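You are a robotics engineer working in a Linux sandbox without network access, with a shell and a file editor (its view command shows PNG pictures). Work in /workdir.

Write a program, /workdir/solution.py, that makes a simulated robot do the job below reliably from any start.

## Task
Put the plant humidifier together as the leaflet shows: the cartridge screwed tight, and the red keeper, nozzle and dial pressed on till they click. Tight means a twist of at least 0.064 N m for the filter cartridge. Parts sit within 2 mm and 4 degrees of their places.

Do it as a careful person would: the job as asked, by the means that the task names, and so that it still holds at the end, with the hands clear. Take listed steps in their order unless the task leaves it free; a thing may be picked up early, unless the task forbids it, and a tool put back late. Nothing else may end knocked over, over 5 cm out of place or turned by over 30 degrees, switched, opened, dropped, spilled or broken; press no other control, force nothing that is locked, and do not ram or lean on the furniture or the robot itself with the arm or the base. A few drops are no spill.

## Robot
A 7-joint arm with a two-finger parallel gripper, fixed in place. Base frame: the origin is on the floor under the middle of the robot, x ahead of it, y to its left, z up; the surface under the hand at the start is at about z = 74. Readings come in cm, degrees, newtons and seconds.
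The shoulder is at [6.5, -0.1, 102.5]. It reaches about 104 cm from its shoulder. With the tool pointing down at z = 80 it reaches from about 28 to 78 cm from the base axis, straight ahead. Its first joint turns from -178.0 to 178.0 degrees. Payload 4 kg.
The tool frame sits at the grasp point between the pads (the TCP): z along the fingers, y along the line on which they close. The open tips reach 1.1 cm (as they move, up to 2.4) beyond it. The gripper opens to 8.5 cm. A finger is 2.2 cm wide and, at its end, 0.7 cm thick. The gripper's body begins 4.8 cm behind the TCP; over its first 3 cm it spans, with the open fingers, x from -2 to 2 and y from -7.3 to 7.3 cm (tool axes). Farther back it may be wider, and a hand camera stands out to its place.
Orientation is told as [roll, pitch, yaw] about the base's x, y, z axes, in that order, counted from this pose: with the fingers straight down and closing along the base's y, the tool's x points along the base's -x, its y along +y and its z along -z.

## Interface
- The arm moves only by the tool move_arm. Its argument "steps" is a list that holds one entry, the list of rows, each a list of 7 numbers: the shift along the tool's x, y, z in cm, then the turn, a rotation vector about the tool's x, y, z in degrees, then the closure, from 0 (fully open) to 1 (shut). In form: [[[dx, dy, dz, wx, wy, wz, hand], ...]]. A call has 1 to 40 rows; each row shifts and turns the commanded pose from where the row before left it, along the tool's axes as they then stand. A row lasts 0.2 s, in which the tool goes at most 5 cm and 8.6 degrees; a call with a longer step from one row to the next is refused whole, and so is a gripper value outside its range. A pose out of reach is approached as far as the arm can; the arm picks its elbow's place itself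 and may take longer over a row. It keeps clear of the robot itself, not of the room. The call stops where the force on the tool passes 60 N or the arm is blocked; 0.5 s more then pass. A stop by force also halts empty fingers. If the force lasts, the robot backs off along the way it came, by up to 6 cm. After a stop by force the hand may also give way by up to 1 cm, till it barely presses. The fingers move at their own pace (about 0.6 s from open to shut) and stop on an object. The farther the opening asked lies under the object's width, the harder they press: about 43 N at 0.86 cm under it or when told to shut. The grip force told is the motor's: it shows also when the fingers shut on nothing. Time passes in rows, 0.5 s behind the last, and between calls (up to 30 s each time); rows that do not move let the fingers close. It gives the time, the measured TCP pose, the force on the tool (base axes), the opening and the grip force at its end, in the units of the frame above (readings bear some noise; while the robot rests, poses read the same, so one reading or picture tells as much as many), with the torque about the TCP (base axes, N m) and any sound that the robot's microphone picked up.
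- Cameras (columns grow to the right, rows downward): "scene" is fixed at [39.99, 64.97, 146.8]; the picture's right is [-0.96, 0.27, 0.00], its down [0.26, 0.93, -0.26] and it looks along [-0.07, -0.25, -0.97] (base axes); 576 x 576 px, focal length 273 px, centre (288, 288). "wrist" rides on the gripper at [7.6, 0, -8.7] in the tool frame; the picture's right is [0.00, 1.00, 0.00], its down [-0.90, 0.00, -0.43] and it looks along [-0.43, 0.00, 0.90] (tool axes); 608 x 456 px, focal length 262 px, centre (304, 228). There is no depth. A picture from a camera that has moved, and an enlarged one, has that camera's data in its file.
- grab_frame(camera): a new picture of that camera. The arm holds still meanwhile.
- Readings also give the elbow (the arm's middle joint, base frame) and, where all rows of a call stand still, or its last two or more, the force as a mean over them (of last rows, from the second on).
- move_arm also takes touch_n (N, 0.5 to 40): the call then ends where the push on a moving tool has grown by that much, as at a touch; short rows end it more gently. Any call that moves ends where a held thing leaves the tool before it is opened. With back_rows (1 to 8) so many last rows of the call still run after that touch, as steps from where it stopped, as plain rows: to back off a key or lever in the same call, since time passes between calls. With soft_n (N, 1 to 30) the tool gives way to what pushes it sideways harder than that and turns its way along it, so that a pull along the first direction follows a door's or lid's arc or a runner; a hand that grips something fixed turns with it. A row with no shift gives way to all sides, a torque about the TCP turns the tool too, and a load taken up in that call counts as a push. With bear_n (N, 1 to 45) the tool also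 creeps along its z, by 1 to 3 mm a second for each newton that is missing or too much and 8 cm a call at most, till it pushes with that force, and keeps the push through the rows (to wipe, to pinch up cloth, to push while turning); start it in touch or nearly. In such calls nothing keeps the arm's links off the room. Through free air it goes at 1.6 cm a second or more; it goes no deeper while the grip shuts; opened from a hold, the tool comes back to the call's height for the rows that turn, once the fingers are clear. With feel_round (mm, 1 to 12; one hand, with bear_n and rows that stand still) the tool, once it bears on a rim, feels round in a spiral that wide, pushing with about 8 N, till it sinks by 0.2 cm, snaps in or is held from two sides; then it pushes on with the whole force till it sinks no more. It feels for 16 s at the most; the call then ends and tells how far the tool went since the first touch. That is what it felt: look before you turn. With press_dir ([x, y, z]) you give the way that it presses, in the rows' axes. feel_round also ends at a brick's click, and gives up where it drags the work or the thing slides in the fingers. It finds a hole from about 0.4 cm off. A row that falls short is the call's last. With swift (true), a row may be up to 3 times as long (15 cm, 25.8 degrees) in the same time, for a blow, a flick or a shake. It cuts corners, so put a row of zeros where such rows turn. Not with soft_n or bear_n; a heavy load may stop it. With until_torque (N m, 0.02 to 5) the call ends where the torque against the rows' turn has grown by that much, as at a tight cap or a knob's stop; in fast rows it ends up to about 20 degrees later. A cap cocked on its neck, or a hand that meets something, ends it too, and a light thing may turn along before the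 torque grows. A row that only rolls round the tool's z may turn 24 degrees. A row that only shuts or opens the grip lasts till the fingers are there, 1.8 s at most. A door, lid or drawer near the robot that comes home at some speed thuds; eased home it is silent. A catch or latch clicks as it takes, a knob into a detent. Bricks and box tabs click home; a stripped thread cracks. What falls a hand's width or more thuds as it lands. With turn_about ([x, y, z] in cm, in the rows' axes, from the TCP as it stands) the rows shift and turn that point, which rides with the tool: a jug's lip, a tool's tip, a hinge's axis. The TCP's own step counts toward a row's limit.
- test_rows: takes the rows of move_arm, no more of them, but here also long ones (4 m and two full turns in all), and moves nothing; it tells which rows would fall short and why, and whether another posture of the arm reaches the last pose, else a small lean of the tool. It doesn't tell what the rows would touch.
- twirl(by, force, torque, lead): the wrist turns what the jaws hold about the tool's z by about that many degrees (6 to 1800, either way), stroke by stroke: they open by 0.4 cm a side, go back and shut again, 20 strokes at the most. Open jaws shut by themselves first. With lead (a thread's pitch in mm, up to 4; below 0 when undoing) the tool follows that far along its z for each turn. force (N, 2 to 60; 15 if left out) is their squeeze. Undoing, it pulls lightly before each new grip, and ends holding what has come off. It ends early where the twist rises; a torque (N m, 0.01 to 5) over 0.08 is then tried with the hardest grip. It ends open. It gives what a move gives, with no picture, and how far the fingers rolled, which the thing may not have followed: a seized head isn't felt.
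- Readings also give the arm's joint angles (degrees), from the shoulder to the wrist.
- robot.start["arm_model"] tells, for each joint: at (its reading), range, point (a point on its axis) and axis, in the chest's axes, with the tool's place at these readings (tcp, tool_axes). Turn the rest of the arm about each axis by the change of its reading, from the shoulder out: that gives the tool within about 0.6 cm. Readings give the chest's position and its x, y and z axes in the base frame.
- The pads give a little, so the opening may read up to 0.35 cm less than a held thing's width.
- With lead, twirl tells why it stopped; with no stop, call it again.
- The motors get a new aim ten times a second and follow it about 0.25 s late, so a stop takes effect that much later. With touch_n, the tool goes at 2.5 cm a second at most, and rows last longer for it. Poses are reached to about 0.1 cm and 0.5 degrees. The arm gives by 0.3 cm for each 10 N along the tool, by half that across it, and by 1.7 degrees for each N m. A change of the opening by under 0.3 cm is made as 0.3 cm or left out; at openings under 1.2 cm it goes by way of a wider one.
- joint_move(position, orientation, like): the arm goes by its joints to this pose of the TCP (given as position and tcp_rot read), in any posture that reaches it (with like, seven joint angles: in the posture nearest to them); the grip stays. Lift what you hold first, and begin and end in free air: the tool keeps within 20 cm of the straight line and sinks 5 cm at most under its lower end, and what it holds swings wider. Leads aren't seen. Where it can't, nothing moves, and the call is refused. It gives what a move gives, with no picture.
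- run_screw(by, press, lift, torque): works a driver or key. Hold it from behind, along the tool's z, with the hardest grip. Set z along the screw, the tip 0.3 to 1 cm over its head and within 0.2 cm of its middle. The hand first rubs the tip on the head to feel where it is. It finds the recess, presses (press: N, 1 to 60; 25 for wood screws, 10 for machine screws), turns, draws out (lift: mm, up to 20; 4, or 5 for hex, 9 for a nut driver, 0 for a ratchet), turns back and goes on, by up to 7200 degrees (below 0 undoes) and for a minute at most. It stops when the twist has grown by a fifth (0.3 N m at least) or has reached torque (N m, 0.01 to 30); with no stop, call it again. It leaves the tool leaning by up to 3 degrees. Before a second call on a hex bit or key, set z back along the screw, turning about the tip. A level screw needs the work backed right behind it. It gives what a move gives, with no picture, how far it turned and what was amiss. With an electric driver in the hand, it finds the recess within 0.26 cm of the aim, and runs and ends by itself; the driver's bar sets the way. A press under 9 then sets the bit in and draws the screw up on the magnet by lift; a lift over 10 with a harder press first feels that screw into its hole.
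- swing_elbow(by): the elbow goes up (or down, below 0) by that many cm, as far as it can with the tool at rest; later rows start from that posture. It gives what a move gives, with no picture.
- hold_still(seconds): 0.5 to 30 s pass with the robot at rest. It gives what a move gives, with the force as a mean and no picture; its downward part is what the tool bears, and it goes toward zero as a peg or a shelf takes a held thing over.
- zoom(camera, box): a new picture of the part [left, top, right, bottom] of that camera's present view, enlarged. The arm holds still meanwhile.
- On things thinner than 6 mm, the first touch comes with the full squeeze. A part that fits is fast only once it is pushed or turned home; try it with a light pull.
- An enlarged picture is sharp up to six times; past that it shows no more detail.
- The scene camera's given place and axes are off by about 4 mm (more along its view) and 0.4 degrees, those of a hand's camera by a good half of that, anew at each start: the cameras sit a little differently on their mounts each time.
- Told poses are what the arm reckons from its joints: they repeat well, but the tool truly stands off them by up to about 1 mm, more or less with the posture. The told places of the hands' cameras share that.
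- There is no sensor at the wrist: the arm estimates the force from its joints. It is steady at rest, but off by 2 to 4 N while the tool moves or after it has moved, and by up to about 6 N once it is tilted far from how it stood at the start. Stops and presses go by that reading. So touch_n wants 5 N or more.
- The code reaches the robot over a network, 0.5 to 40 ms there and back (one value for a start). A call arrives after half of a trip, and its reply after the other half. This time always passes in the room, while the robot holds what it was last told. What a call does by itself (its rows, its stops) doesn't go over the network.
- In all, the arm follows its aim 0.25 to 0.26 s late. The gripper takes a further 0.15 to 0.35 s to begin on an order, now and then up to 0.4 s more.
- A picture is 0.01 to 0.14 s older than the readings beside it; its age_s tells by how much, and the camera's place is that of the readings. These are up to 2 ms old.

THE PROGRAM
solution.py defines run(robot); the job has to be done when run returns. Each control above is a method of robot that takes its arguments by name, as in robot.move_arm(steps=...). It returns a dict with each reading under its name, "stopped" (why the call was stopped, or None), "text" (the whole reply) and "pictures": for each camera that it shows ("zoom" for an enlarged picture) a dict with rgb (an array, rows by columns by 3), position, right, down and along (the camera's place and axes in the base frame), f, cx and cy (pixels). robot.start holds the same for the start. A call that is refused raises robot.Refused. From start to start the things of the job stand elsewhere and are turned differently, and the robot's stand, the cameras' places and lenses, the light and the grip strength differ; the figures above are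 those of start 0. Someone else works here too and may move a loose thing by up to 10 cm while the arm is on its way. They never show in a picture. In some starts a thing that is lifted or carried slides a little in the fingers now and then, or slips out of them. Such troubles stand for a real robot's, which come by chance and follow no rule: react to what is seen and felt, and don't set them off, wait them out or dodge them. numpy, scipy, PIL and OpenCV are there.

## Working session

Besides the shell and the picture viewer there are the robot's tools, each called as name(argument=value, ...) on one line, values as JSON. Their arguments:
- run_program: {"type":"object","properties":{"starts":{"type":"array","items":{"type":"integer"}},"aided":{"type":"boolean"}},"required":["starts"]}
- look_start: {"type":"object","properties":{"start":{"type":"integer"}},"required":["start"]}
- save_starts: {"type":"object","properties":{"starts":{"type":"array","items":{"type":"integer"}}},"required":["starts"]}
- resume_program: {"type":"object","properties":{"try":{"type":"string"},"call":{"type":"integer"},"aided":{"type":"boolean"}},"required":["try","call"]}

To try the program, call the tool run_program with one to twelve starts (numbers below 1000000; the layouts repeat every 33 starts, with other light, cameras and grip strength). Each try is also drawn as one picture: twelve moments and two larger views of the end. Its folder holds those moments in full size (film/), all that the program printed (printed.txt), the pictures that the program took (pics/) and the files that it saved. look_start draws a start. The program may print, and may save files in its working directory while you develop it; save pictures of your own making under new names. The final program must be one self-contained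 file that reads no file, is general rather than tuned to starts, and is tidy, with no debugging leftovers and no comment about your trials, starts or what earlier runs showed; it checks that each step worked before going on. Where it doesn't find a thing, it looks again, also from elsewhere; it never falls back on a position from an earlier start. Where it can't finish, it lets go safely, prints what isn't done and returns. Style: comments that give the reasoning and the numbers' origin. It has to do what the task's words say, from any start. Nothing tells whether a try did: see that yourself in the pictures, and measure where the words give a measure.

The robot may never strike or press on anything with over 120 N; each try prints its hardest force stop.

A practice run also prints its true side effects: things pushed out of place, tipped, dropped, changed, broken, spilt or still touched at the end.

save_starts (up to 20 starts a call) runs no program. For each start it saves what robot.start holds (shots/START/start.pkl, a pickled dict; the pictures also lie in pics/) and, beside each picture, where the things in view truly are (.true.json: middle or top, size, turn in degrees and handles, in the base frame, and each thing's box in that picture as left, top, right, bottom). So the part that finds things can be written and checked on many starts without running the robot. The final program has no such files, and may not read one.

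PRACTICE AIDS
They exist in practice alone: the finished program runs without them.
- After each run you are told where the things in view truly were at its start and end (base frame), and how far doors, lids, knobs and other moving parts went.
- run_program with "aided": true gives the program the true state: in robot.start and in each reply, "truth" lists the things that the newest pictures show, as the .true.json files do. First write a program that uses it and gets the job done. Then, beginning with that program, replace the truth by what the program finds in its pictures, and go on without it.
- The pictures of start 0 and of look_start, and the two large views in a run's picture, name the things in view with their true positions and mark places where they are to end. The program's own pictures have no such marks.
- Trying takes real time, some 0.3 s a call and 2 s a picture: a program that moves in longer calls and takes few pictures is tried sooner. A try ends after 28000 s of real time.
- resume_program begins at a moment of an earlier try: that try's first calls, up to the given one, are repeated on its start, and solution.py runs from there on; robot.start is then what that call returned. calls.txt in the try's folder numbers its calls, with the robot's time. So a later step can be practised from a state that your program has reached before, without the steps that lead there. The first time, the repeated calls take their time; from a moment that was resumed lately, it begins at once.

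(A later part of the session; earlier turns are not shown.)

```bash
cd /workdir && cat src/80_fitter.py
```

```text
# --------------------------------------------------------------------------
# Putting the parts together
# --------------------------------------------------------------------------

TIGHT = 0.078      # N m; the task's 0.064 and a fifth
PITCH = 1.5        # mm; this and the thread's length in degrees were measured on the stud
THREAD = 1045.0
PATIENCE = 18      # rounds that one part may take; a fall may cost four


class Fitter(Scout):
    def __init__(self, robot):
        super().__init__(robot)
        self.home = self.first_grip = None    # where and how the held part was taken
        self.turned = 0.0                     # how far the cartridge has been screwed on

    def height(self):
        """How far the held part's foot is above its seat.

        It may have slid between the pads; a rise of under 0.3 is the picture's error.
        """
        now, first = (compose(self.arm.pose, grip)[0][2] for grip in (self.grip, self.first_grip))
        return (first if 0.0 < now - first < 0.3 else now) - self.held.seat[2]

    def grasp(self, part, grasp):
        """Come down on a part, steering by a last look at it, and close the jaws."""
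        arm, grip = self.arm, relative(grasp.hand, part.pose)
        width = width_in(part, grip)
        arm.jaws(grasp.opening)
        self.go(raised(grasp.hand, HOVER))
        planned = part.pose
        self.glance()
        if not self.remeasure(part, 1.0):
            raise Trouble(f"the {part.name} is no longer where it was")
        goal = compose(part.pose, relative(planned, grasp.hand))
        arm.trim(raised(goal, HOVER - 0.3), 0.15)
        if arm.shift(goal[0] - arm.pose[0], 0.4, touch_n=BUMP):
            arm.shift(HOVER * Z)
            raise Trouble(f"the fingers met something on the way to the {part.name}")
        arm.trim(goal, 0.08)
        arm.jaws(width - 1.0)    # 0.86 under its width gives the full squeeze
        say('  took', part.name, arm.width, arm.reply['grip_force'], 'miss', arm.pose[0] - goal[0])  #DEV
        if not -0.45 < arm.width - width < 0.25:    # the pads give by up to 0.35
            arm.jaws(grasp.opening)
            arm.shift(HOVER * Z)
            self.bench.lose(part)
            raise Trouble(f"what the fingers closed on is not as wide as the {part.name}")
        heading, tilt = heading_and_tilt(goal[1])
        self.home = Berth(part.bottom, heading, round((tilt - upright_tilt(grip)) / 90))
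        self.held, self.grip = part, relative(arm.pose, part.pose)
        self.grip[0][1] = -endwise(grip) * part.height / 2    # the pads centre it
        self.first_grip = self.grip
        self.bench.place(part, None)

    def let_go(self, pose):
        """Take the load off, open the jaws and rise."""
        part, arm = self.held, self.arm
        if arm.load > 1.5:
            arm.bear(0.0)
        arm.jaws(width_in(part, self.grip) + ROOM)
        self.held = None
        self.bench.place(part, pose)
        arm.shift(HOVER * Z)

    def set_down(self, berth):
        part, arm = self.held, self.arm
        self.go(raised(berthed(part, self.grip, berth)[0], HOVER if part.long else 2.0))
        with suppress(Trouble):    # the touch will tell the height in any case
            self.measure_grip()
        goal, drop = berthed(part, self.grip, berth)
        arm.trim(raised(goal, 1.0), 0.2)
        arm.tare()
        arm.shift(goal[0] - arm.pose[0] - (0.0 if drop else 0.3) * Z, 0.2, touch_n=TOUCH - 1)
        self.check_hold()
        say('  set down', part.name, arm.pose[0] - goal[0], 'drop', drop, 'load', arm.load)  #DEV
        foot, axes = compose(goal, self.grip)
        self.let_go((foot - drop * Z, upright_or_flat(axes)))

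    def put_back(self):
        """Set the held part down where it came from, or elsewhere if that place is taken."""
        part, bench, berth = self.held, self.bench, self.home
        pose = berthed(part, self.grip, berth)[0]
        if (np.isinf(bench.rate(pose, self.arm.width + ROOM))
                or clearance(placed(self.balls(), pose), bench.parts()) < 0.0):
            with bench.supposing():
                part.pose = compose(self.arm.pose, self.grip)
                grasps = [Grasp(0.0, self.arm.pose, None)]
                move = bench.berthing(part, grasps, False) or bench.berthing(part, grasps, True)
            berth = move.berth if move else berth
        self.set_down(berth)

    def peek(self, heading):
        """Hold the part just so far off its seat that the camera sees both, and measure them."""
        part, arm = self.held, self.arm
        rim = part.mouth + circle(1.0, 0.1, 8)
        hover = holding(self.grip, part.mouth + 1.2 * Z, heading)
        obstacles = [self.bench.table, *self.bench.things()]
        options = sorted(product(range(0, 13, 2), range(-180, 180, 45), (0, 2, 4, 7)),
                         key=lambda o: o[0] + abs(o[1]) / 200 + 1.3 * o[2])
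        for back, aside, up in options:
            pose = hover[0] - back * level(heading + aside) + up * Z, hover[1]
            if posture(*pose) is None or clearance(placed(self.balls(), pose), obstacles) < 0.7:
                continue
            view, held = arm.view(arm.lens, pose), part.obstacle(compose(pose, self.grip))
            if not (view.behind_hand(rim).any() or hidden(rim, view.eye, [held], -0.1).any()):
                break
        else:
            raise Trouble(f"the camera cannot see past the {part.name}")
        say('  peek', back, aside, up)  #DEV
        self.go(pose)
        self.measure_grip()
        around = part.mouth + circle(5.1 if part is self.kit["tank"] else 1.8, 0.0, 8)
        pose = self.measure(part.host, part.host.pose, 0.6, SURE, around)
        if pose is None:
            self.bench.lose(self.base)
            raise Trouble(f"the {part.host.name} is no longer where it was")
        self.bench.place(part.host, pose)

    def lower(self, heading):
        """Let the held part down on its seat; tells whether it went in.

        Where it is checked, a firmer push lets the chamfers do their work. If that does
        not help, the hand steers back onto the axis, and at last it feels round.
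        """
        part, arm = self.held, self.arm

        def entered():
            return arm.clicked or self.height() < part.entered

        stuck = 0
        while stuck < 2:
            before = self.height()
            stopped = arm.shift(-Z * (before - (part.drop or -0.3)), 0.2, touch_n=TOUCH)
            self.check_hold()
            say('  down', compose(arm.pose, self.grip)[0] - part.seat, arm.force - arm.unloaded, bool(stopped))  #DEV
            if stopped:
                self.push((10.0, 14.0, 18.0)[:2 + (part.fastening == "pressed")], entered)
            if not stopped or entered():
                return True
            arm.bear(0.0)
            stuck = 0 if self.height() < before - 0.3 else stuck + 1
            if stuck == 0:
                on_axis = np.array([*part.seat[:2], compose(arm.pose, self.grip)[0][2] + 0.15])
                arm.trim(holding(self.grip, on_axis, heading), 0.05, self.grip[0])
            elif stuck == 1:
                arm.follow([arm.pose] * 2, bear_n=10, feel_round=3, press_dir=list(-arm.pose[1][2]))
                say('  felt', compose(arm.pose, self.grip)[0] - part.seat, arm.force - arm.unloaded)  #DEV
                arm.bear(0.0)
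        return False

    def push(self, loads, too_far):
        """Press down in steps until there is a click, or the hand has sunk too far."""
        for load in loads:
            if self.arm.clicked or too_far():
                break
            self.arm.bear(load)
            say('  press', load, self.arm.pose[0][2] - self.bench.top, self.held and self.height(), self.arm.force - self.arm.unloaded, self.arm.clicked)  #DEV

    def insert(self):
        """Bring the held part onto its seat, as far as it goes without force."""
        part, arm = self.held, self.arm
        for _ in range(3):
            heading = self.bench.seating(part, self.grip)[1]
            if heading is None:
                raise Trouble(f"the {part.name} cannot be put on as it is held")
            self.peek(heading)
            self.go(holding(self.grip, part.mouth + 1.2 * Z, heading))
            self.measure_grip()
            arm.trim(holding(self.grip, part.mouth + 0.8 * Z, heading), 0.1, self.grip[0])
            arm.trim(holding(self.grip, part.mouth + 0.4 * Z, heading), 0.05, self.grip[0])
            say('  above', compose(arm.pose, self.grip)[0] - part.mouth)  #DEV
            arm.tare()
            arm.clicked = False
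            if self.lower(heading):
                part.seated, self.turned = True, 0.0
                return
            say('  caught', self.height())  #DEV
            arm.shift(Z * (part.depth + 1.2 - self.height()), 0.4)
            self.check_hold()
        raise Trouble(f"the {part.name} does not go on")

    def twirl(self, by, **options):
        """Turn the held cartridge; gives the reason if that was stopped.

        The hand wanders a little with each stroke, so after a whole run it is steered back.
        """
        part, arm = self.held, self.arm
        stopped = arm.call("twirl", by=by, lead=float(np.copysign(PITCH, by)), **options)
        self.turned += arm.reply.get("fingers rolled", 0.0)
        arm.asked = arm.width
        if not stopped:
            foot = part.seat + np.clip(THREAD - self.turned, 0.0, THREAD) / 3600.0 * PITCH * Z
            arm.trim(holding(standing_grip(part, 0.0), foot, heading_and_tilt(arm.pose[1])[0]), 0.1)
        return stopped

    def screw(self):
        """Turn the held cartridge until the twist rises; tells whether it is tight on its seat."""
        part, arm = self.held, self.arm
        stopped = None
        while not stopped and self.turned < THREAD + 360.0:
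            stopped = self.twirl(360.0, force=20, torque=TIGHT)
        tight = "twist" in (stopped or "")
        # A twist that rises well before the thread's end comes from a cocked cartridge.
        if not stopped or tight and self.turned < THREAD - 240.0:
            self.unscrew()
            raise Trouble("the cartridge does not take its thread")
        if tight:    # a short, harder stroke makes sure; more would only turn the base along
            self.twirl(30.0, force=30, torque=0.11)
        arm.tare()
        self.let_go((part.seat, np.eye(3)))
        arm.unwind()
        return tight

    def unscrew(self):
        """Take the held cartridge off its stud again, for a fresh start."""
        part, arm = self.held, self.arm
        for _ in range(6):
            if self.twirl(-360.0, force=30):
                break
        part.seated = False
        arm.jaws(part.waist - 1.0)
        arm.shift(2.0 * Z, 0.2, touch_n=TOUCH)
        arm.unwind()
        self.grip = self.first_grip = standing_grip(part, 0.0)
        self.check_hold()

    def thumb(self, part):
        """Press a part home with the shut fingertips, which push harder than the pads can hold."""
        arm, top = self.arm, part.point(part.height * Z)
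        options = []
        for tilt, heading in product(TILTS[np.abs(TILTS) <= 45], outward(top) + HEADINGS):
            axes = hand_axes(heading, tilt)
            pose = top - axes @ [-PAD * np.sign(tilt), 0.0, tip_reach(0.0)], axes
            options.append((self.bench.rate(raised(pose, 0.6), 0.0) + abs(tilt) / 50, pose))
        if not cheapest(options):
            raise Trouble(f"the fingertips cannot get at the {part.name}")
        goal, planned = cheapest(options)[1], part.pose[0]
        arm.jaws(0.0)
        self.go(raised(goal, HOVER))
        pose = self.measure(part, part.pose, 0.6, STILL)
        if pose is None:
            raise Trouble(f"the {part.name} is no longer where it was")
        goal = goal[0] + pose[0] - planned, goal[1]
        arm.trim(raised(goal, 0.6), 0.1)
        arm.tare()
        arm.clicked = False
        arm.shift(-1.2 * Z, 0.2, touch_n=TOUCH)
        # Push fits take 45 N at the most, so after that it is home even if no click was heard.
        self.push(np.arange(10.0, 53.0, 7.0), lambda: arm.pose[0][2] < goal[0][2] - 1.3)
        home = arm.clicked or arm.load > 45.0 and abs(arm.pose[0][2] - goal[0][2]) < 0.35
        arm.bear(0.0)
        arm.shift(HOVER * Z)
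        return home

    def fasten(self):
        """Fasten the held part on its seat and let it go; tells whether it is fast."""
        part, arm = self.held, self.arm
        if part.fastening == "screwed":
            return self.screw()
        if part.fastening == "pressed":    # at about the grip's force it slides in the pads
            most = np.clip(arm.reply["grip_force"], 30.0, 46.0)
            self.push(np.arange(max(10.0, arm.load + 4.0), most, 4.5), lambda: self.height() < -0.2)
            self.check_hold()
        self.let_go((part.seat, np.eye(3)))
        return arm.clicked or part.fastening == "laid"

    def check_seat(self, part):
        """See that a part is on its seat, where the work may have slid or turned a little."""
        if self.measure(part, part.pose, 0.6, SURE):
            return
        self.survey(part)
        self.go(self.bench.viewpoint(part, part.height, 16.0) or self.arm.pose)
        if not self.measure(part, part.pose, 0.6, STILL):
            self.bench.lose(part)
            raise Trouble(f"the {part.name} did not stay on its seat")

    def advance(self, part):
        """One round: look, and make the next move towards a part's being done."""
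        if self.held:
            self.put_back()
        self.survey(part)
        if not self.calibrated:
            self.calibrate()
            self.survey(part)
        if part.seated and part.fastening != "screwed":
            part.done = part.fastening == "laid" or self.thumb(part)
            return self.check_seat(part)

        move = self.bench.base_move() or self.bench.fetching(part)
        if part.tumbled and not move:
            self.examine(part)
        move = move or self.bench.next_move(part)
        say('move', move.part.name, move.cost, 'tilt', heading_and_tilt(move.grasp.hand[1])[1], move.berth and move.berth.spot)  #DEV
        self.grasp(move.part, move.grasp)
        if not move.part.seated:    # a cartridge is, if the fingers lost it while they screwed
            if move.berth:
                return self.set_down(move.berth)
            self.insert()
        part.done = self.fasten()
        say('DONE' if part.done else 'NOT FAST', part.name, self.arm.reply['t'])  #DEV
        return self.check_seat(part)

    def inspect(self):
        """Go clear of the finished work, and see that what shows of it is still in place."""
        self.survey(self.base)
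        for name in ("lid", "nozzle", "dial"):
            self.check_seat(self.kit[name])

    def assemble(self):
        """Work in rounds on the first part that is not done; tells whether all is done."""
        self.arm.unwind()
        rounds = Counter()
        while max(rounds.values(), default=0) < PATIENCE:
            part = next((part for part in self.bench.steps if not part.done), None)
            rounds[part] += 1
            if rounds[part] == 1:
                self.bench.unrest = 0.0
            elif rounds[part] > 4:    # so many are still usual
                self.bench.stir(0.15)
            try:
                if part is None:
                    self.inspect()
                    return True
                self.advance(part)
            except Exception as trouble:    # whatever it was, the next round looks afresh
                print(f"At the {part.name if part else 'last check'}: {trouble}.")
                say('TROUBLE', trouble, '' if isinstance(trouble, Trouble) else 'BUG ' + __import__('traceback').format_exc())  #DEV
        return False

    def withdraw(self):
        """Put down what is still in the hand, and take the hand clear of the work."""
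        arm = self.arm
        with suppress(Trouble):
            if self.held:
                self.put_back()
        with suppress(Trouble):
            if self.held:    # with no way to a free place, it is let down where it is
                arm.tare()
                arm.shift((self.bench.top - arm.pose[0][2]) * Z, 0.4, touch_n=TOUCH)
                self.let_go(compose(arm.pose, self.grip))
            self.go(station(outward(arm.pose[0]), 40.0))


def run(robot):
    fitter = Fitter(robot)
    note_truth(robot.start)  #DEV
    finished = fitter.assemble()
    fitter.withdraw()
    final_truth(fitter)  #DEV
    undone = [part.name for part in fitter.bench.steps if not part.done] or ["the last check"]
    print("The humidifier is put together." if finished else f"Not done: {', '.join(undone)}.")
```

```bash
cd /workdir && cat src/70_scout.py
```

```text
# --------------------------------------------------------------------------
# Finding and measuring the parts
# --------------------------------------------------------------------------

SURE = 0.45     # the support that tells a part from others of its colour
STILL = 0.3     # less will do where it is known to be that part
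STAND = 90.0    # farther round than this, the elbow comes near the robot's stand


def station(direction, radius, heading=0.0):
    """A pose from which the camera, 40 over the table, sees it to 45 cm on either side."""
    direction = np.clip(direction, -STAND, STAND)
    axes = hand_axes(direction + heading, 30.0)
    return SHOULDER * [1, 1, 0] + radius * level(direction) + 114.0 * Z - axes @ CAMERA_AT, axes


def bell(points, centre, width):
    """Weights that add up to 1 and fall off with the level distance from a centre."""
    weights = np.exp(-(norm((points - centre)[:, :2]) / width) ** 2) + 1e-9
    return weights / weights.sum()


class Scout:
    """Moves the hand about the bench and keeps track of the parts."""

    def __init__(self, robot):
        self.arm, self.bench = Arm(robot), Bench()
        self.kit, self.base = self.bench.kit, self.bench.base
        self.held = self.grip = self.tone = None
        self.calibrated = False
        scene = robot.start["pictures"]["scene"]    # the search begins where this camera aims
        self.aim = np.array(scene["position"]) + 75.0 * np.array(scene["along"])

    def balls(self):
        """The hand and what it holds, in the tool frame."""
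        hand = hand_balls(self.arm.width)
        return np.vstack([hand, placed(self.held.balls, self.grip)]) if self.held else hand

    def screens(self, part):
        """What may hide a part from the camera."""
        screens = self.bench.parts(part)
        if self.held not in (None, part):
            screens.append(self.held.obstacle(compose(self.arm.pose, self.grip)))
        return screens

    def check_hold(self):
        """The jaws are told to close 1.0 beyond the part, and go on if it is gone."""
        part, arm = self.held, self.arm
        if part and arm.width < arm.asked + 0.45:
            self.held = None
            self.bench.lose(part, arm.pose[0])
            arm.jaws(arm.asked + 1.0 + ROOM)    # they may have closed on what it was to go on
            raise Trouble(f"the {part.name} slipped out of the fingers")

    def glance(self):
        """Make sure that nothing in view has been moved: the plans count on the parts' places."""
        view = self.arm.snap()
        keep(view, 'glance')  #DEV
        for part in self.kit.values():
            # Seen from the side, a white wall mirrors the table's colour.
            if not part.pose or angle_between(view.eye - part.middle, Z) > 55.0:
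                continue
            if showing(view, part, part.pose, self.tone, self.screens(part))[1] > 0.2:
                say('  glance', part.name)  #DEV
                mover = self.base if part.seated else part
                if not self.remeasure(mover, 0.6):
                    raise Trouble(f"the {mover.name} has been moved")

    def way_to(self, goal):
        """A way to a pose in two legs; a part that may roll is carried low where that can be."""
        start, balls = self.arm.pose, self.balls()
        unseen = max((part.height + part.seated * part.rise for part in self.kit.values()
                      if part.pose is None and part is not self.held), default=0.0)
        low = self.held and self.held.rolls and not unseen
        return (low and self.bench.low_route(start, goal, balls)
                or self.bench.route(start, goal, balls, 2.0 if self.held else 3.5, unseen))

    def go(self, goal):
        """Take the hand to a pose: quickly most of the way, then a glance, and gently the rest."""
        arm = self.arm
        try:
            way, rest = self.way_to(goal)
        except Trouble:
            if arm.pose[0][2] < self.bench.top + 25.0:    # back the way it came, to where room is
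                arm.shift(HOVER * Z, 0.4, touch_n=BUMP)
            raise
        stopped = arm.follow(way)
        self.check_hold()
        say('  way', len(way), len(rest), 'top %.0f' % (max(p[0][2] for p in way) - self.bench.top), 'miss', arm.pose[0] - way[-1][0]) if self.held and self.held.rolls else 0  #DEV
        say('  across', len(way), np.array(arm.reply['joint angles']).round(), 'off', (arm.reply['joint angles'] - posture(*way[-1], 2)).round()) if np.abs(arm.reply['joint angles'] - posture(*way[-1], 2)).max() > 12 else 0  #DEV
        arm.raise_elbow()
        if not stopped and arm.pose[0][2] > goal[0][2] + 5.0:
            self.glance()
        if not stopped and norm(way[-1][0] - goal[0]) > 0.1:
            stopped = arm.follow(rest, touch_n=BUMP)
            self.check_hold()
        if stopped or norm(arm.pose[0] - goal[0]) > 1.0:
            say('  go', stopped, arm.pose[0] - goal[0], arm.reply['joint angles'])  #DEV
            self.bench.stir(0.3)
            raise Trouble("the arm was stopped on its way")

    def best_fit(self, view, part, guesses, span, screens, turning):
        """The likeliest fit of a resting part near any of the guesses, and that guess."""
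        # Until the camera's place is known, everything may seem 0.5 higher or lower.
        shifts, turns = [X, Y] if self.calibrated else [X, Y, 0.5 * Z], [5 * Z] if turning else []

        def fitted(poses, span):
            return [Fit(view, part, pose, shifts, turns, span, screens) for pose in poses]

        fits = fitted(guesses, span)
        fits[0].evidence += 0.1 * abs(fits[0].evidence)    # upright, unless the picture says no
        fit = likeliest(fits)
        (foot, axes), guess = fit.pose, guesses[fits.index(fit)]
        if part.pose and fit.support < 0.75:    # close circles may have been taken for each other
            starts = [(foot + 0.18 * level(angle), axes) for angle in range(0, 360, 60)]
            fit = likeliest([fit, *fitted(starts, 0.0)])
        return fit, guess

    def measure(self, part, guess, span, needed, around=None, anyhow=False, doubt=0.0):
        """The part's pose near a guess, from a close-up of it or of the points around.

        With anyhow, every way in which it may rest is tried. Gives None if the picture
        does not show that part there; doubt, from 0 to 1, makes that test stricter.
        """
        is_base = part is self.base
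        whole_base = is_base and around is None
        if around is None:    # the control box reaches 11 from the base's axis
            around = guess[0] + circle(10.5, 2.0, 12) if is_base else placed(part.balls, guess)
        view = self.arm.close_up(around, span + 0.8)
        with self.bench.supposing():
            self.bench.place(part, guess)
            screens = self.screens(part)
            bottom, middle, lying = part.bottom, part.middle, part.lying
        guesses = [guess]
        if anyhow and not is_base:
            guesses = [part.centred(bottom + up * Z, axes) for axes, up in attitudes(part, 10)]
        if part.long and lying:    # its ends are far off with a small turn
            guesses += [part.centred(middle, turn(Z * (end + angle)) @ guess[1])
                        for end in (0, 180)[:1 + anyhow] for angle in range(-8, 9, 2)]
        fit, guess = self.best_fit(view, part, guesses, span, screens, lying or anyhow or is_base)
        if whole_base:
            tank = self.kit["tank"]
            axes = box_heading(view, fit.pose[0], LEDGE + (tank.height if tank.seated else 0.9))
            if axes is not None:
                turned, _ = self.best_fit(view, part, [(fit.pose[0], axes)], 0.0, screens, True)
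                say('  box', turn_between(fit.pose[1], turned.pose[1])[2], fit.evidence, turned.evidence) if abs(turn_between(fit.pose[1], turned.pose[1])[2]) > 1 else 0  #DEV
                fit = turned if anyhow else likeliest([turned, fit])
            elif anyhow:
                say('  no box')  #DEV
                return None
        pose = raised(fit.pose, guess[0][2] - fit.pose[0][2])
        own, bare = showing(view, part, pose, self.tone, screens)
        fitting = own > 0.35 and bare <= 0.5 * own + 0.05
        if part.pose or is_base:    # it may be half hidden; and shaded white looks like the table
            fitting |= fit.support > 0.55
        # A bit of another thing may fit a small part, but is seldom whole and amid bare table.
        flaws = 0.0 if part.large else 2.0 - own - alone(view, part, pose, self.tone)
        needed += doubt * (0.1 + 0.3 * flaws)
        log_fit('measure', view, part, guess, fit, (own, bare), needed if fitting else 9, span=span, anyhow=anyhow, calibrated=self.calibrated)  #DEV
        return pose if fit.support > needed and fitting else None

    def remeasure(self, part, span, needed=STILL, anyhow=False):
        """Measure a part where it should be, and count it as lost if it is not there."""
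        pose = self.measure(part, part.pose, span, needed, anyhow=anyhow)
        if pose is None:
            self.bench.lose(part)
        self.bench.place(part, pose)
        return pose is not None

    def guesses(self, view, part):
        """Poses at which the view shows something like the part, those near its last first."""
        bench = self.bench
        if part is self.base:    # under the tank or the lid, it is found by them
            shown = next((p for p in (self.kit["lid"], self.kit["tank"]) if p.seated), part)
            found = [raised(pose, -shown.rise) for pose in
                     sightings(view, shown, self.tone, bench.top + shown.rise, "table")]
        else:
            found = [pose for surface in bench.surfaces()[:1 + part.tumbled]
                     for pose in sightings(view, part, self.tone, *surface)]
        if part.last_seen is not None:
            found.sort(key=lambda pose: norm(pose[0] - part.last_seen))
        return [pose for pose in found if bench.rests(part, pose)]

    def review(self, view, checked, doubt):
        """Check on the loose parts that a view shows, and look in it for the lost ones."""
        loose = [part for part in self.kit.values() if not part.seated]
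        for part in loose:
            if part.pose is not None and part not in checked:
                others = [p.obstacle() for p in loose if p is not part and p.pose is not None]
                in_sight = view.shows(placed(part.balls, part.pose)[:, :3], others).mean() > 0.8
                if in_sight or showing(view, part, part.pose, self.tone, others)[1] > 0.2:
                    self.remeasure(part, 1.0, SURE if in_sight and part is not self.base else STILL)
                    checked.add(part)
        for part in loose:
            for guess in self.guesses(view, part) if part.pose is None else []:
                self.bench.place(part, self.measure(part, guess, 1.6, SURE, doubt=doubt,
                                                    anyhow=part.tumbled or part is self.base))
                if part.pose is not None:
                    checked.add(part)
                    break

    def interests(self, wanted):
        """The points that a survey should see, and how much each of them matters."""
        centre = np.mean([p.middle for p in self.kit.values() if p.pose] or [self.aim], axis=0)
        spots = self.bench.fan(centre, np.arange(30.0, 90.0, 6.0), np.arange(-78.0, 79.0, 6.0))
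        spots = spots[self.bench.on_table(spots)]
        anywhere = bell(spots, centre, 30.0)
        groups = [] if self.bench.ground else [(spots + Z, anywhere)]
        for part in self.kit.values():
            if part.pose is None:
                nearby = 0.0 if part.last_seen is None else 2 * bell(spots, part.last_seen, 12.0)
                groups.append((spots + part.height * Z, anywhere + nearby))
            elif part is wanted or not part.seated:
                marks = part.halo[::7]
                if part is self.base:    # only the control box tells its heading
                    marks = np.vstack([marks, SPINDLE + circle(2.0, BOX_TOP + 0.1, 12)])
                worth = 1.0 if part in (wanted, self.base) else 0.15
                groups.append((part.pose[0] + marks @ part.pose[1].T,
                               np.full(len(marks), worth / len(marks))))
        return map(np.concatenate, zip(*groups))

    def outlook(self, wanted, views):
        """The station that shows most of what matters, past the fingers and the tall parts."""
        (points, worth), obstacles = self.interests(wanted), self.bench.parts()
        for view in views:
            worth[view.shows(points, obstacles)] *= 0.2
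        focus = outward(np.average(points, axis=0, weights=worth))
        options = []
        for aside, radius, heading in product((0, 15, -15, 30, -30), (42, 52, 62),
                                              range(-90, 91, 45)):
            pose = station(focus + aside, radius, heading)
            joints = posture(*pose)
            if joints is not None and abs(joints[0]) < STAND + 1.0:
                shown = self.arm.view(self.arm.lens, pose).shows(points, obstacles)
                options.append((0.2 * (strain(joints) + self.bench.whim()) + abs(aside) / 500
                                - worth @ shown / worth.sum(), pose))
        return cheapest(options)[1]

    def survey(self, wanted):
        """Look over the bench, from more places as long as a part is missing."""
        views, checked = [], set()
        while len(views) < 12:
            self.go(self.outlook(wanted, views))
            self.arm.straighten()
            view = self.arm.snap()
            if not (self.bench.ground or self.base.pose):
                self.tone = table_tone(view, self.kit.values(), self.bench.top)
            self.tone, _ = retoned(view, self.tone)
            keep(view, 'survey', tone=self.tone)  #DEV
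            say('  station', outward(view.eye), norm((view.eye - SHOULDER)[:2]), wrap(heading_and_tilt(self.arm.pose[1])[0] - outward(view.eye)), 'missing', [p.name for p in self.kit.values() if not p.pose])  #DEV
            self.review(view, checked, doubt=max(0.0, 1.0 - len(views) / 6))
            views.append(view)
            missing = [part for part in self.kit.values() if part.pose is None]
            up_to_date = self.base in checked and (wanted in checked or wanted.seated)
            if not missing and (len(views) >= 3 or self.bench.ground and up_to_date):
                break
            for part in missing if len(views) >= 5 else []:
                part.tumbled = True
        if missing:
            self.bench.ground = None    # the part may have been mapped as clutter
            raise Trouble(f"the {missing[0].name} is nowhere to be seen")
        if not self.bench.ground:
            self.bench.ground = Ground(views, self.tone, self.kit.values(), self.bench.top)

    def examine(self, part):
        """See how a part lies: only a look at one of its ends tells which is which."""
        side = part.axis if part.lying else level(outward(part.middle) + 90.0)
        for way, slant in product((side, -side), (35.0, 20.0)):
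            pose = self.bench.viewpoint(part, part.height / 2, 14.0 + part.height, way, slant)
            if pose:
                self.go(pose)
                break
        if not self.remeasure(part, 1.0, SURE, anyhow=True):
            raise Trouble(f"the {part.name} is not where it seemed to be")
        part.tumbled = False

    def calibrate(self):
        """Find how the camera sits on the hand, from where it sees the base from four places."""
        base, centre = self.base, self.base.point(LEDGE * Z)
        left = level(outward(centre) + 90.0)
        # The unknowns, each by the size to be expected: the base's place, and the camera's
        # shift (which is mostly along its view) and turn.
        sizes = np.array([5.0, 5.0, 0.15, 0.2, 0.2, 0.5, 0.25, 0.25, 0.25])
        slopes, seen = [], []
        for place in ((32.0,), (17.0,), (20.0, left, 20.0, 90.0), (20.0, -left, 20.0, -90.0)):
            pose = self.bench.viewpoint(base, LEDGE, *place)
            if pose is None:
                continue
            self.go(pose)
            view = self.arm.close_up(placed(base.balls, base.pose), 1.7)
            ray, axes = unit(centre - view.eye), view.camera[1]
            fit = likeliest(Fit(view, base, (base.pose[0] + depth * ray, base.pose[1]),
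                                np.eye(3), [3 * Z], 0.8, self.screens(base))
                            for depth in (-0.6, -0.3, 0.0, 0.3, 0.6))
            log_fit('cal', view, base, base.pose, fit, None, SURE)  #DEV
            if fit.support < SURE:
                self.bench.lose(base)
                raise Trouble("the base is not where it was")
            at = fit.pose[0] + LEDGE * Z
            by_turning = np.cross(np.radians(axes.T), at - view.eye).T
            slopes.append(np.hstack([np.eye(3), -axes, -by_turning]))
            seen.append(at - centre)
        if len(seen) < 2:
            raise Trouble("the camera cannot get a good look at the base")
        error = 0.06    # of one fit
        slopes, seen = np.vstack(slopes) * sizes / error, np.concatenate(seen) / error
        amounts = np.linalg.solve(slopes.T @ slopes + np.eye(9), slopes.T @ seen)
        say('mount', amounts * sizes, 'resid', np.abs(slopes @ amounts - seen).max() * .06)  #DEV
        if np.abs(slopes @ amounts - seen).max() > 5.0:
            raise Trouble("the views of the base do not agree")
        shift, camera_shift, camera_turn = np.split(amounts * sizes, 3)
        self.arm.mount = compose(self.arm.mount, (camera_shift, turn(camera_turn)))
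        self.bench.top += shift[2]
        for part in self.kit.values():
            part.pose = part.pose and raised(part.pose, shift[2])
        base.pose = base.pose[0] + shift * [1, 1, 0], fit.pose[1]
        self.calibrated = True

    def measure_grip(self):
        """See how the part sits in the fingers: it may have slid, or swung."""
        part, hand = self.held, self.arm.pose
        guess, across = compose(hand, self.grip), hand[1][:, 1]
        ahead, pinch = np.cross(across, Z), relative(guess, hand)[0]
        view, screens = self.arm.close_up(placed(part.balls, guess), 1.6), self.screens(part)

        def fitted(slide, swing):
            axes = turn(swing * across) @ guess[1]
            shifts, turns = [0.12 * ahead, 0.1 * across, 0.12 * Z], [2 * across, 0.7 * ahead]
            return Fit(view, part, (hand[0] - axes @ pinch - slide * Z, axes), shifts, turns,
                       0.35, screens)

        def merit(fit):
            # One picture hardly tells a slide from a shift ahead, but only a slide is likely.
            shift = fit.pose[0] + fit.pose[1] @ pinch - hand[0]
            swing = angle_between(fit.pose[1][:, 2], guess[1][:, 2])
            doubt = 3.0 * (shift @ ahead) ** 2 + min(0.06, 0.2 * abs(shift[2]) + swing / 70)
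            return fit.support - doubt

        slides = np.arange(-0.9, 3.7 if part.long else 1.6, 0.3)    # till it would leave the pads
        fit = max((fitted(slide, 0.0) for slide in slides), key=merit)
        # A swing shows plainly on a large part; on a small one, trying many would make one up.
        if merit(fit) < (0.65 if part.large else SURE):
            swings = product((0.0, 0.5, 1.0), (-12.0, -8.0, -4.0, 4.0, 8.0, 12.0))
            fit = max([fit, *(fitted(*way) for way in swings)], key=merit)
        log_fit('grip', view, part, guess, fit, None, 0.53 - self.bench.unrest / 3, hand)  #DEV
        if fit.support < 0.53 - self.bench.unrest / 3:    # a right fit has 0.6 to 0.9
            raise Trouble(f"the {part.name} does not sit in the fingers as it should")
        self.grip = relative(hand, fit.pose)
```

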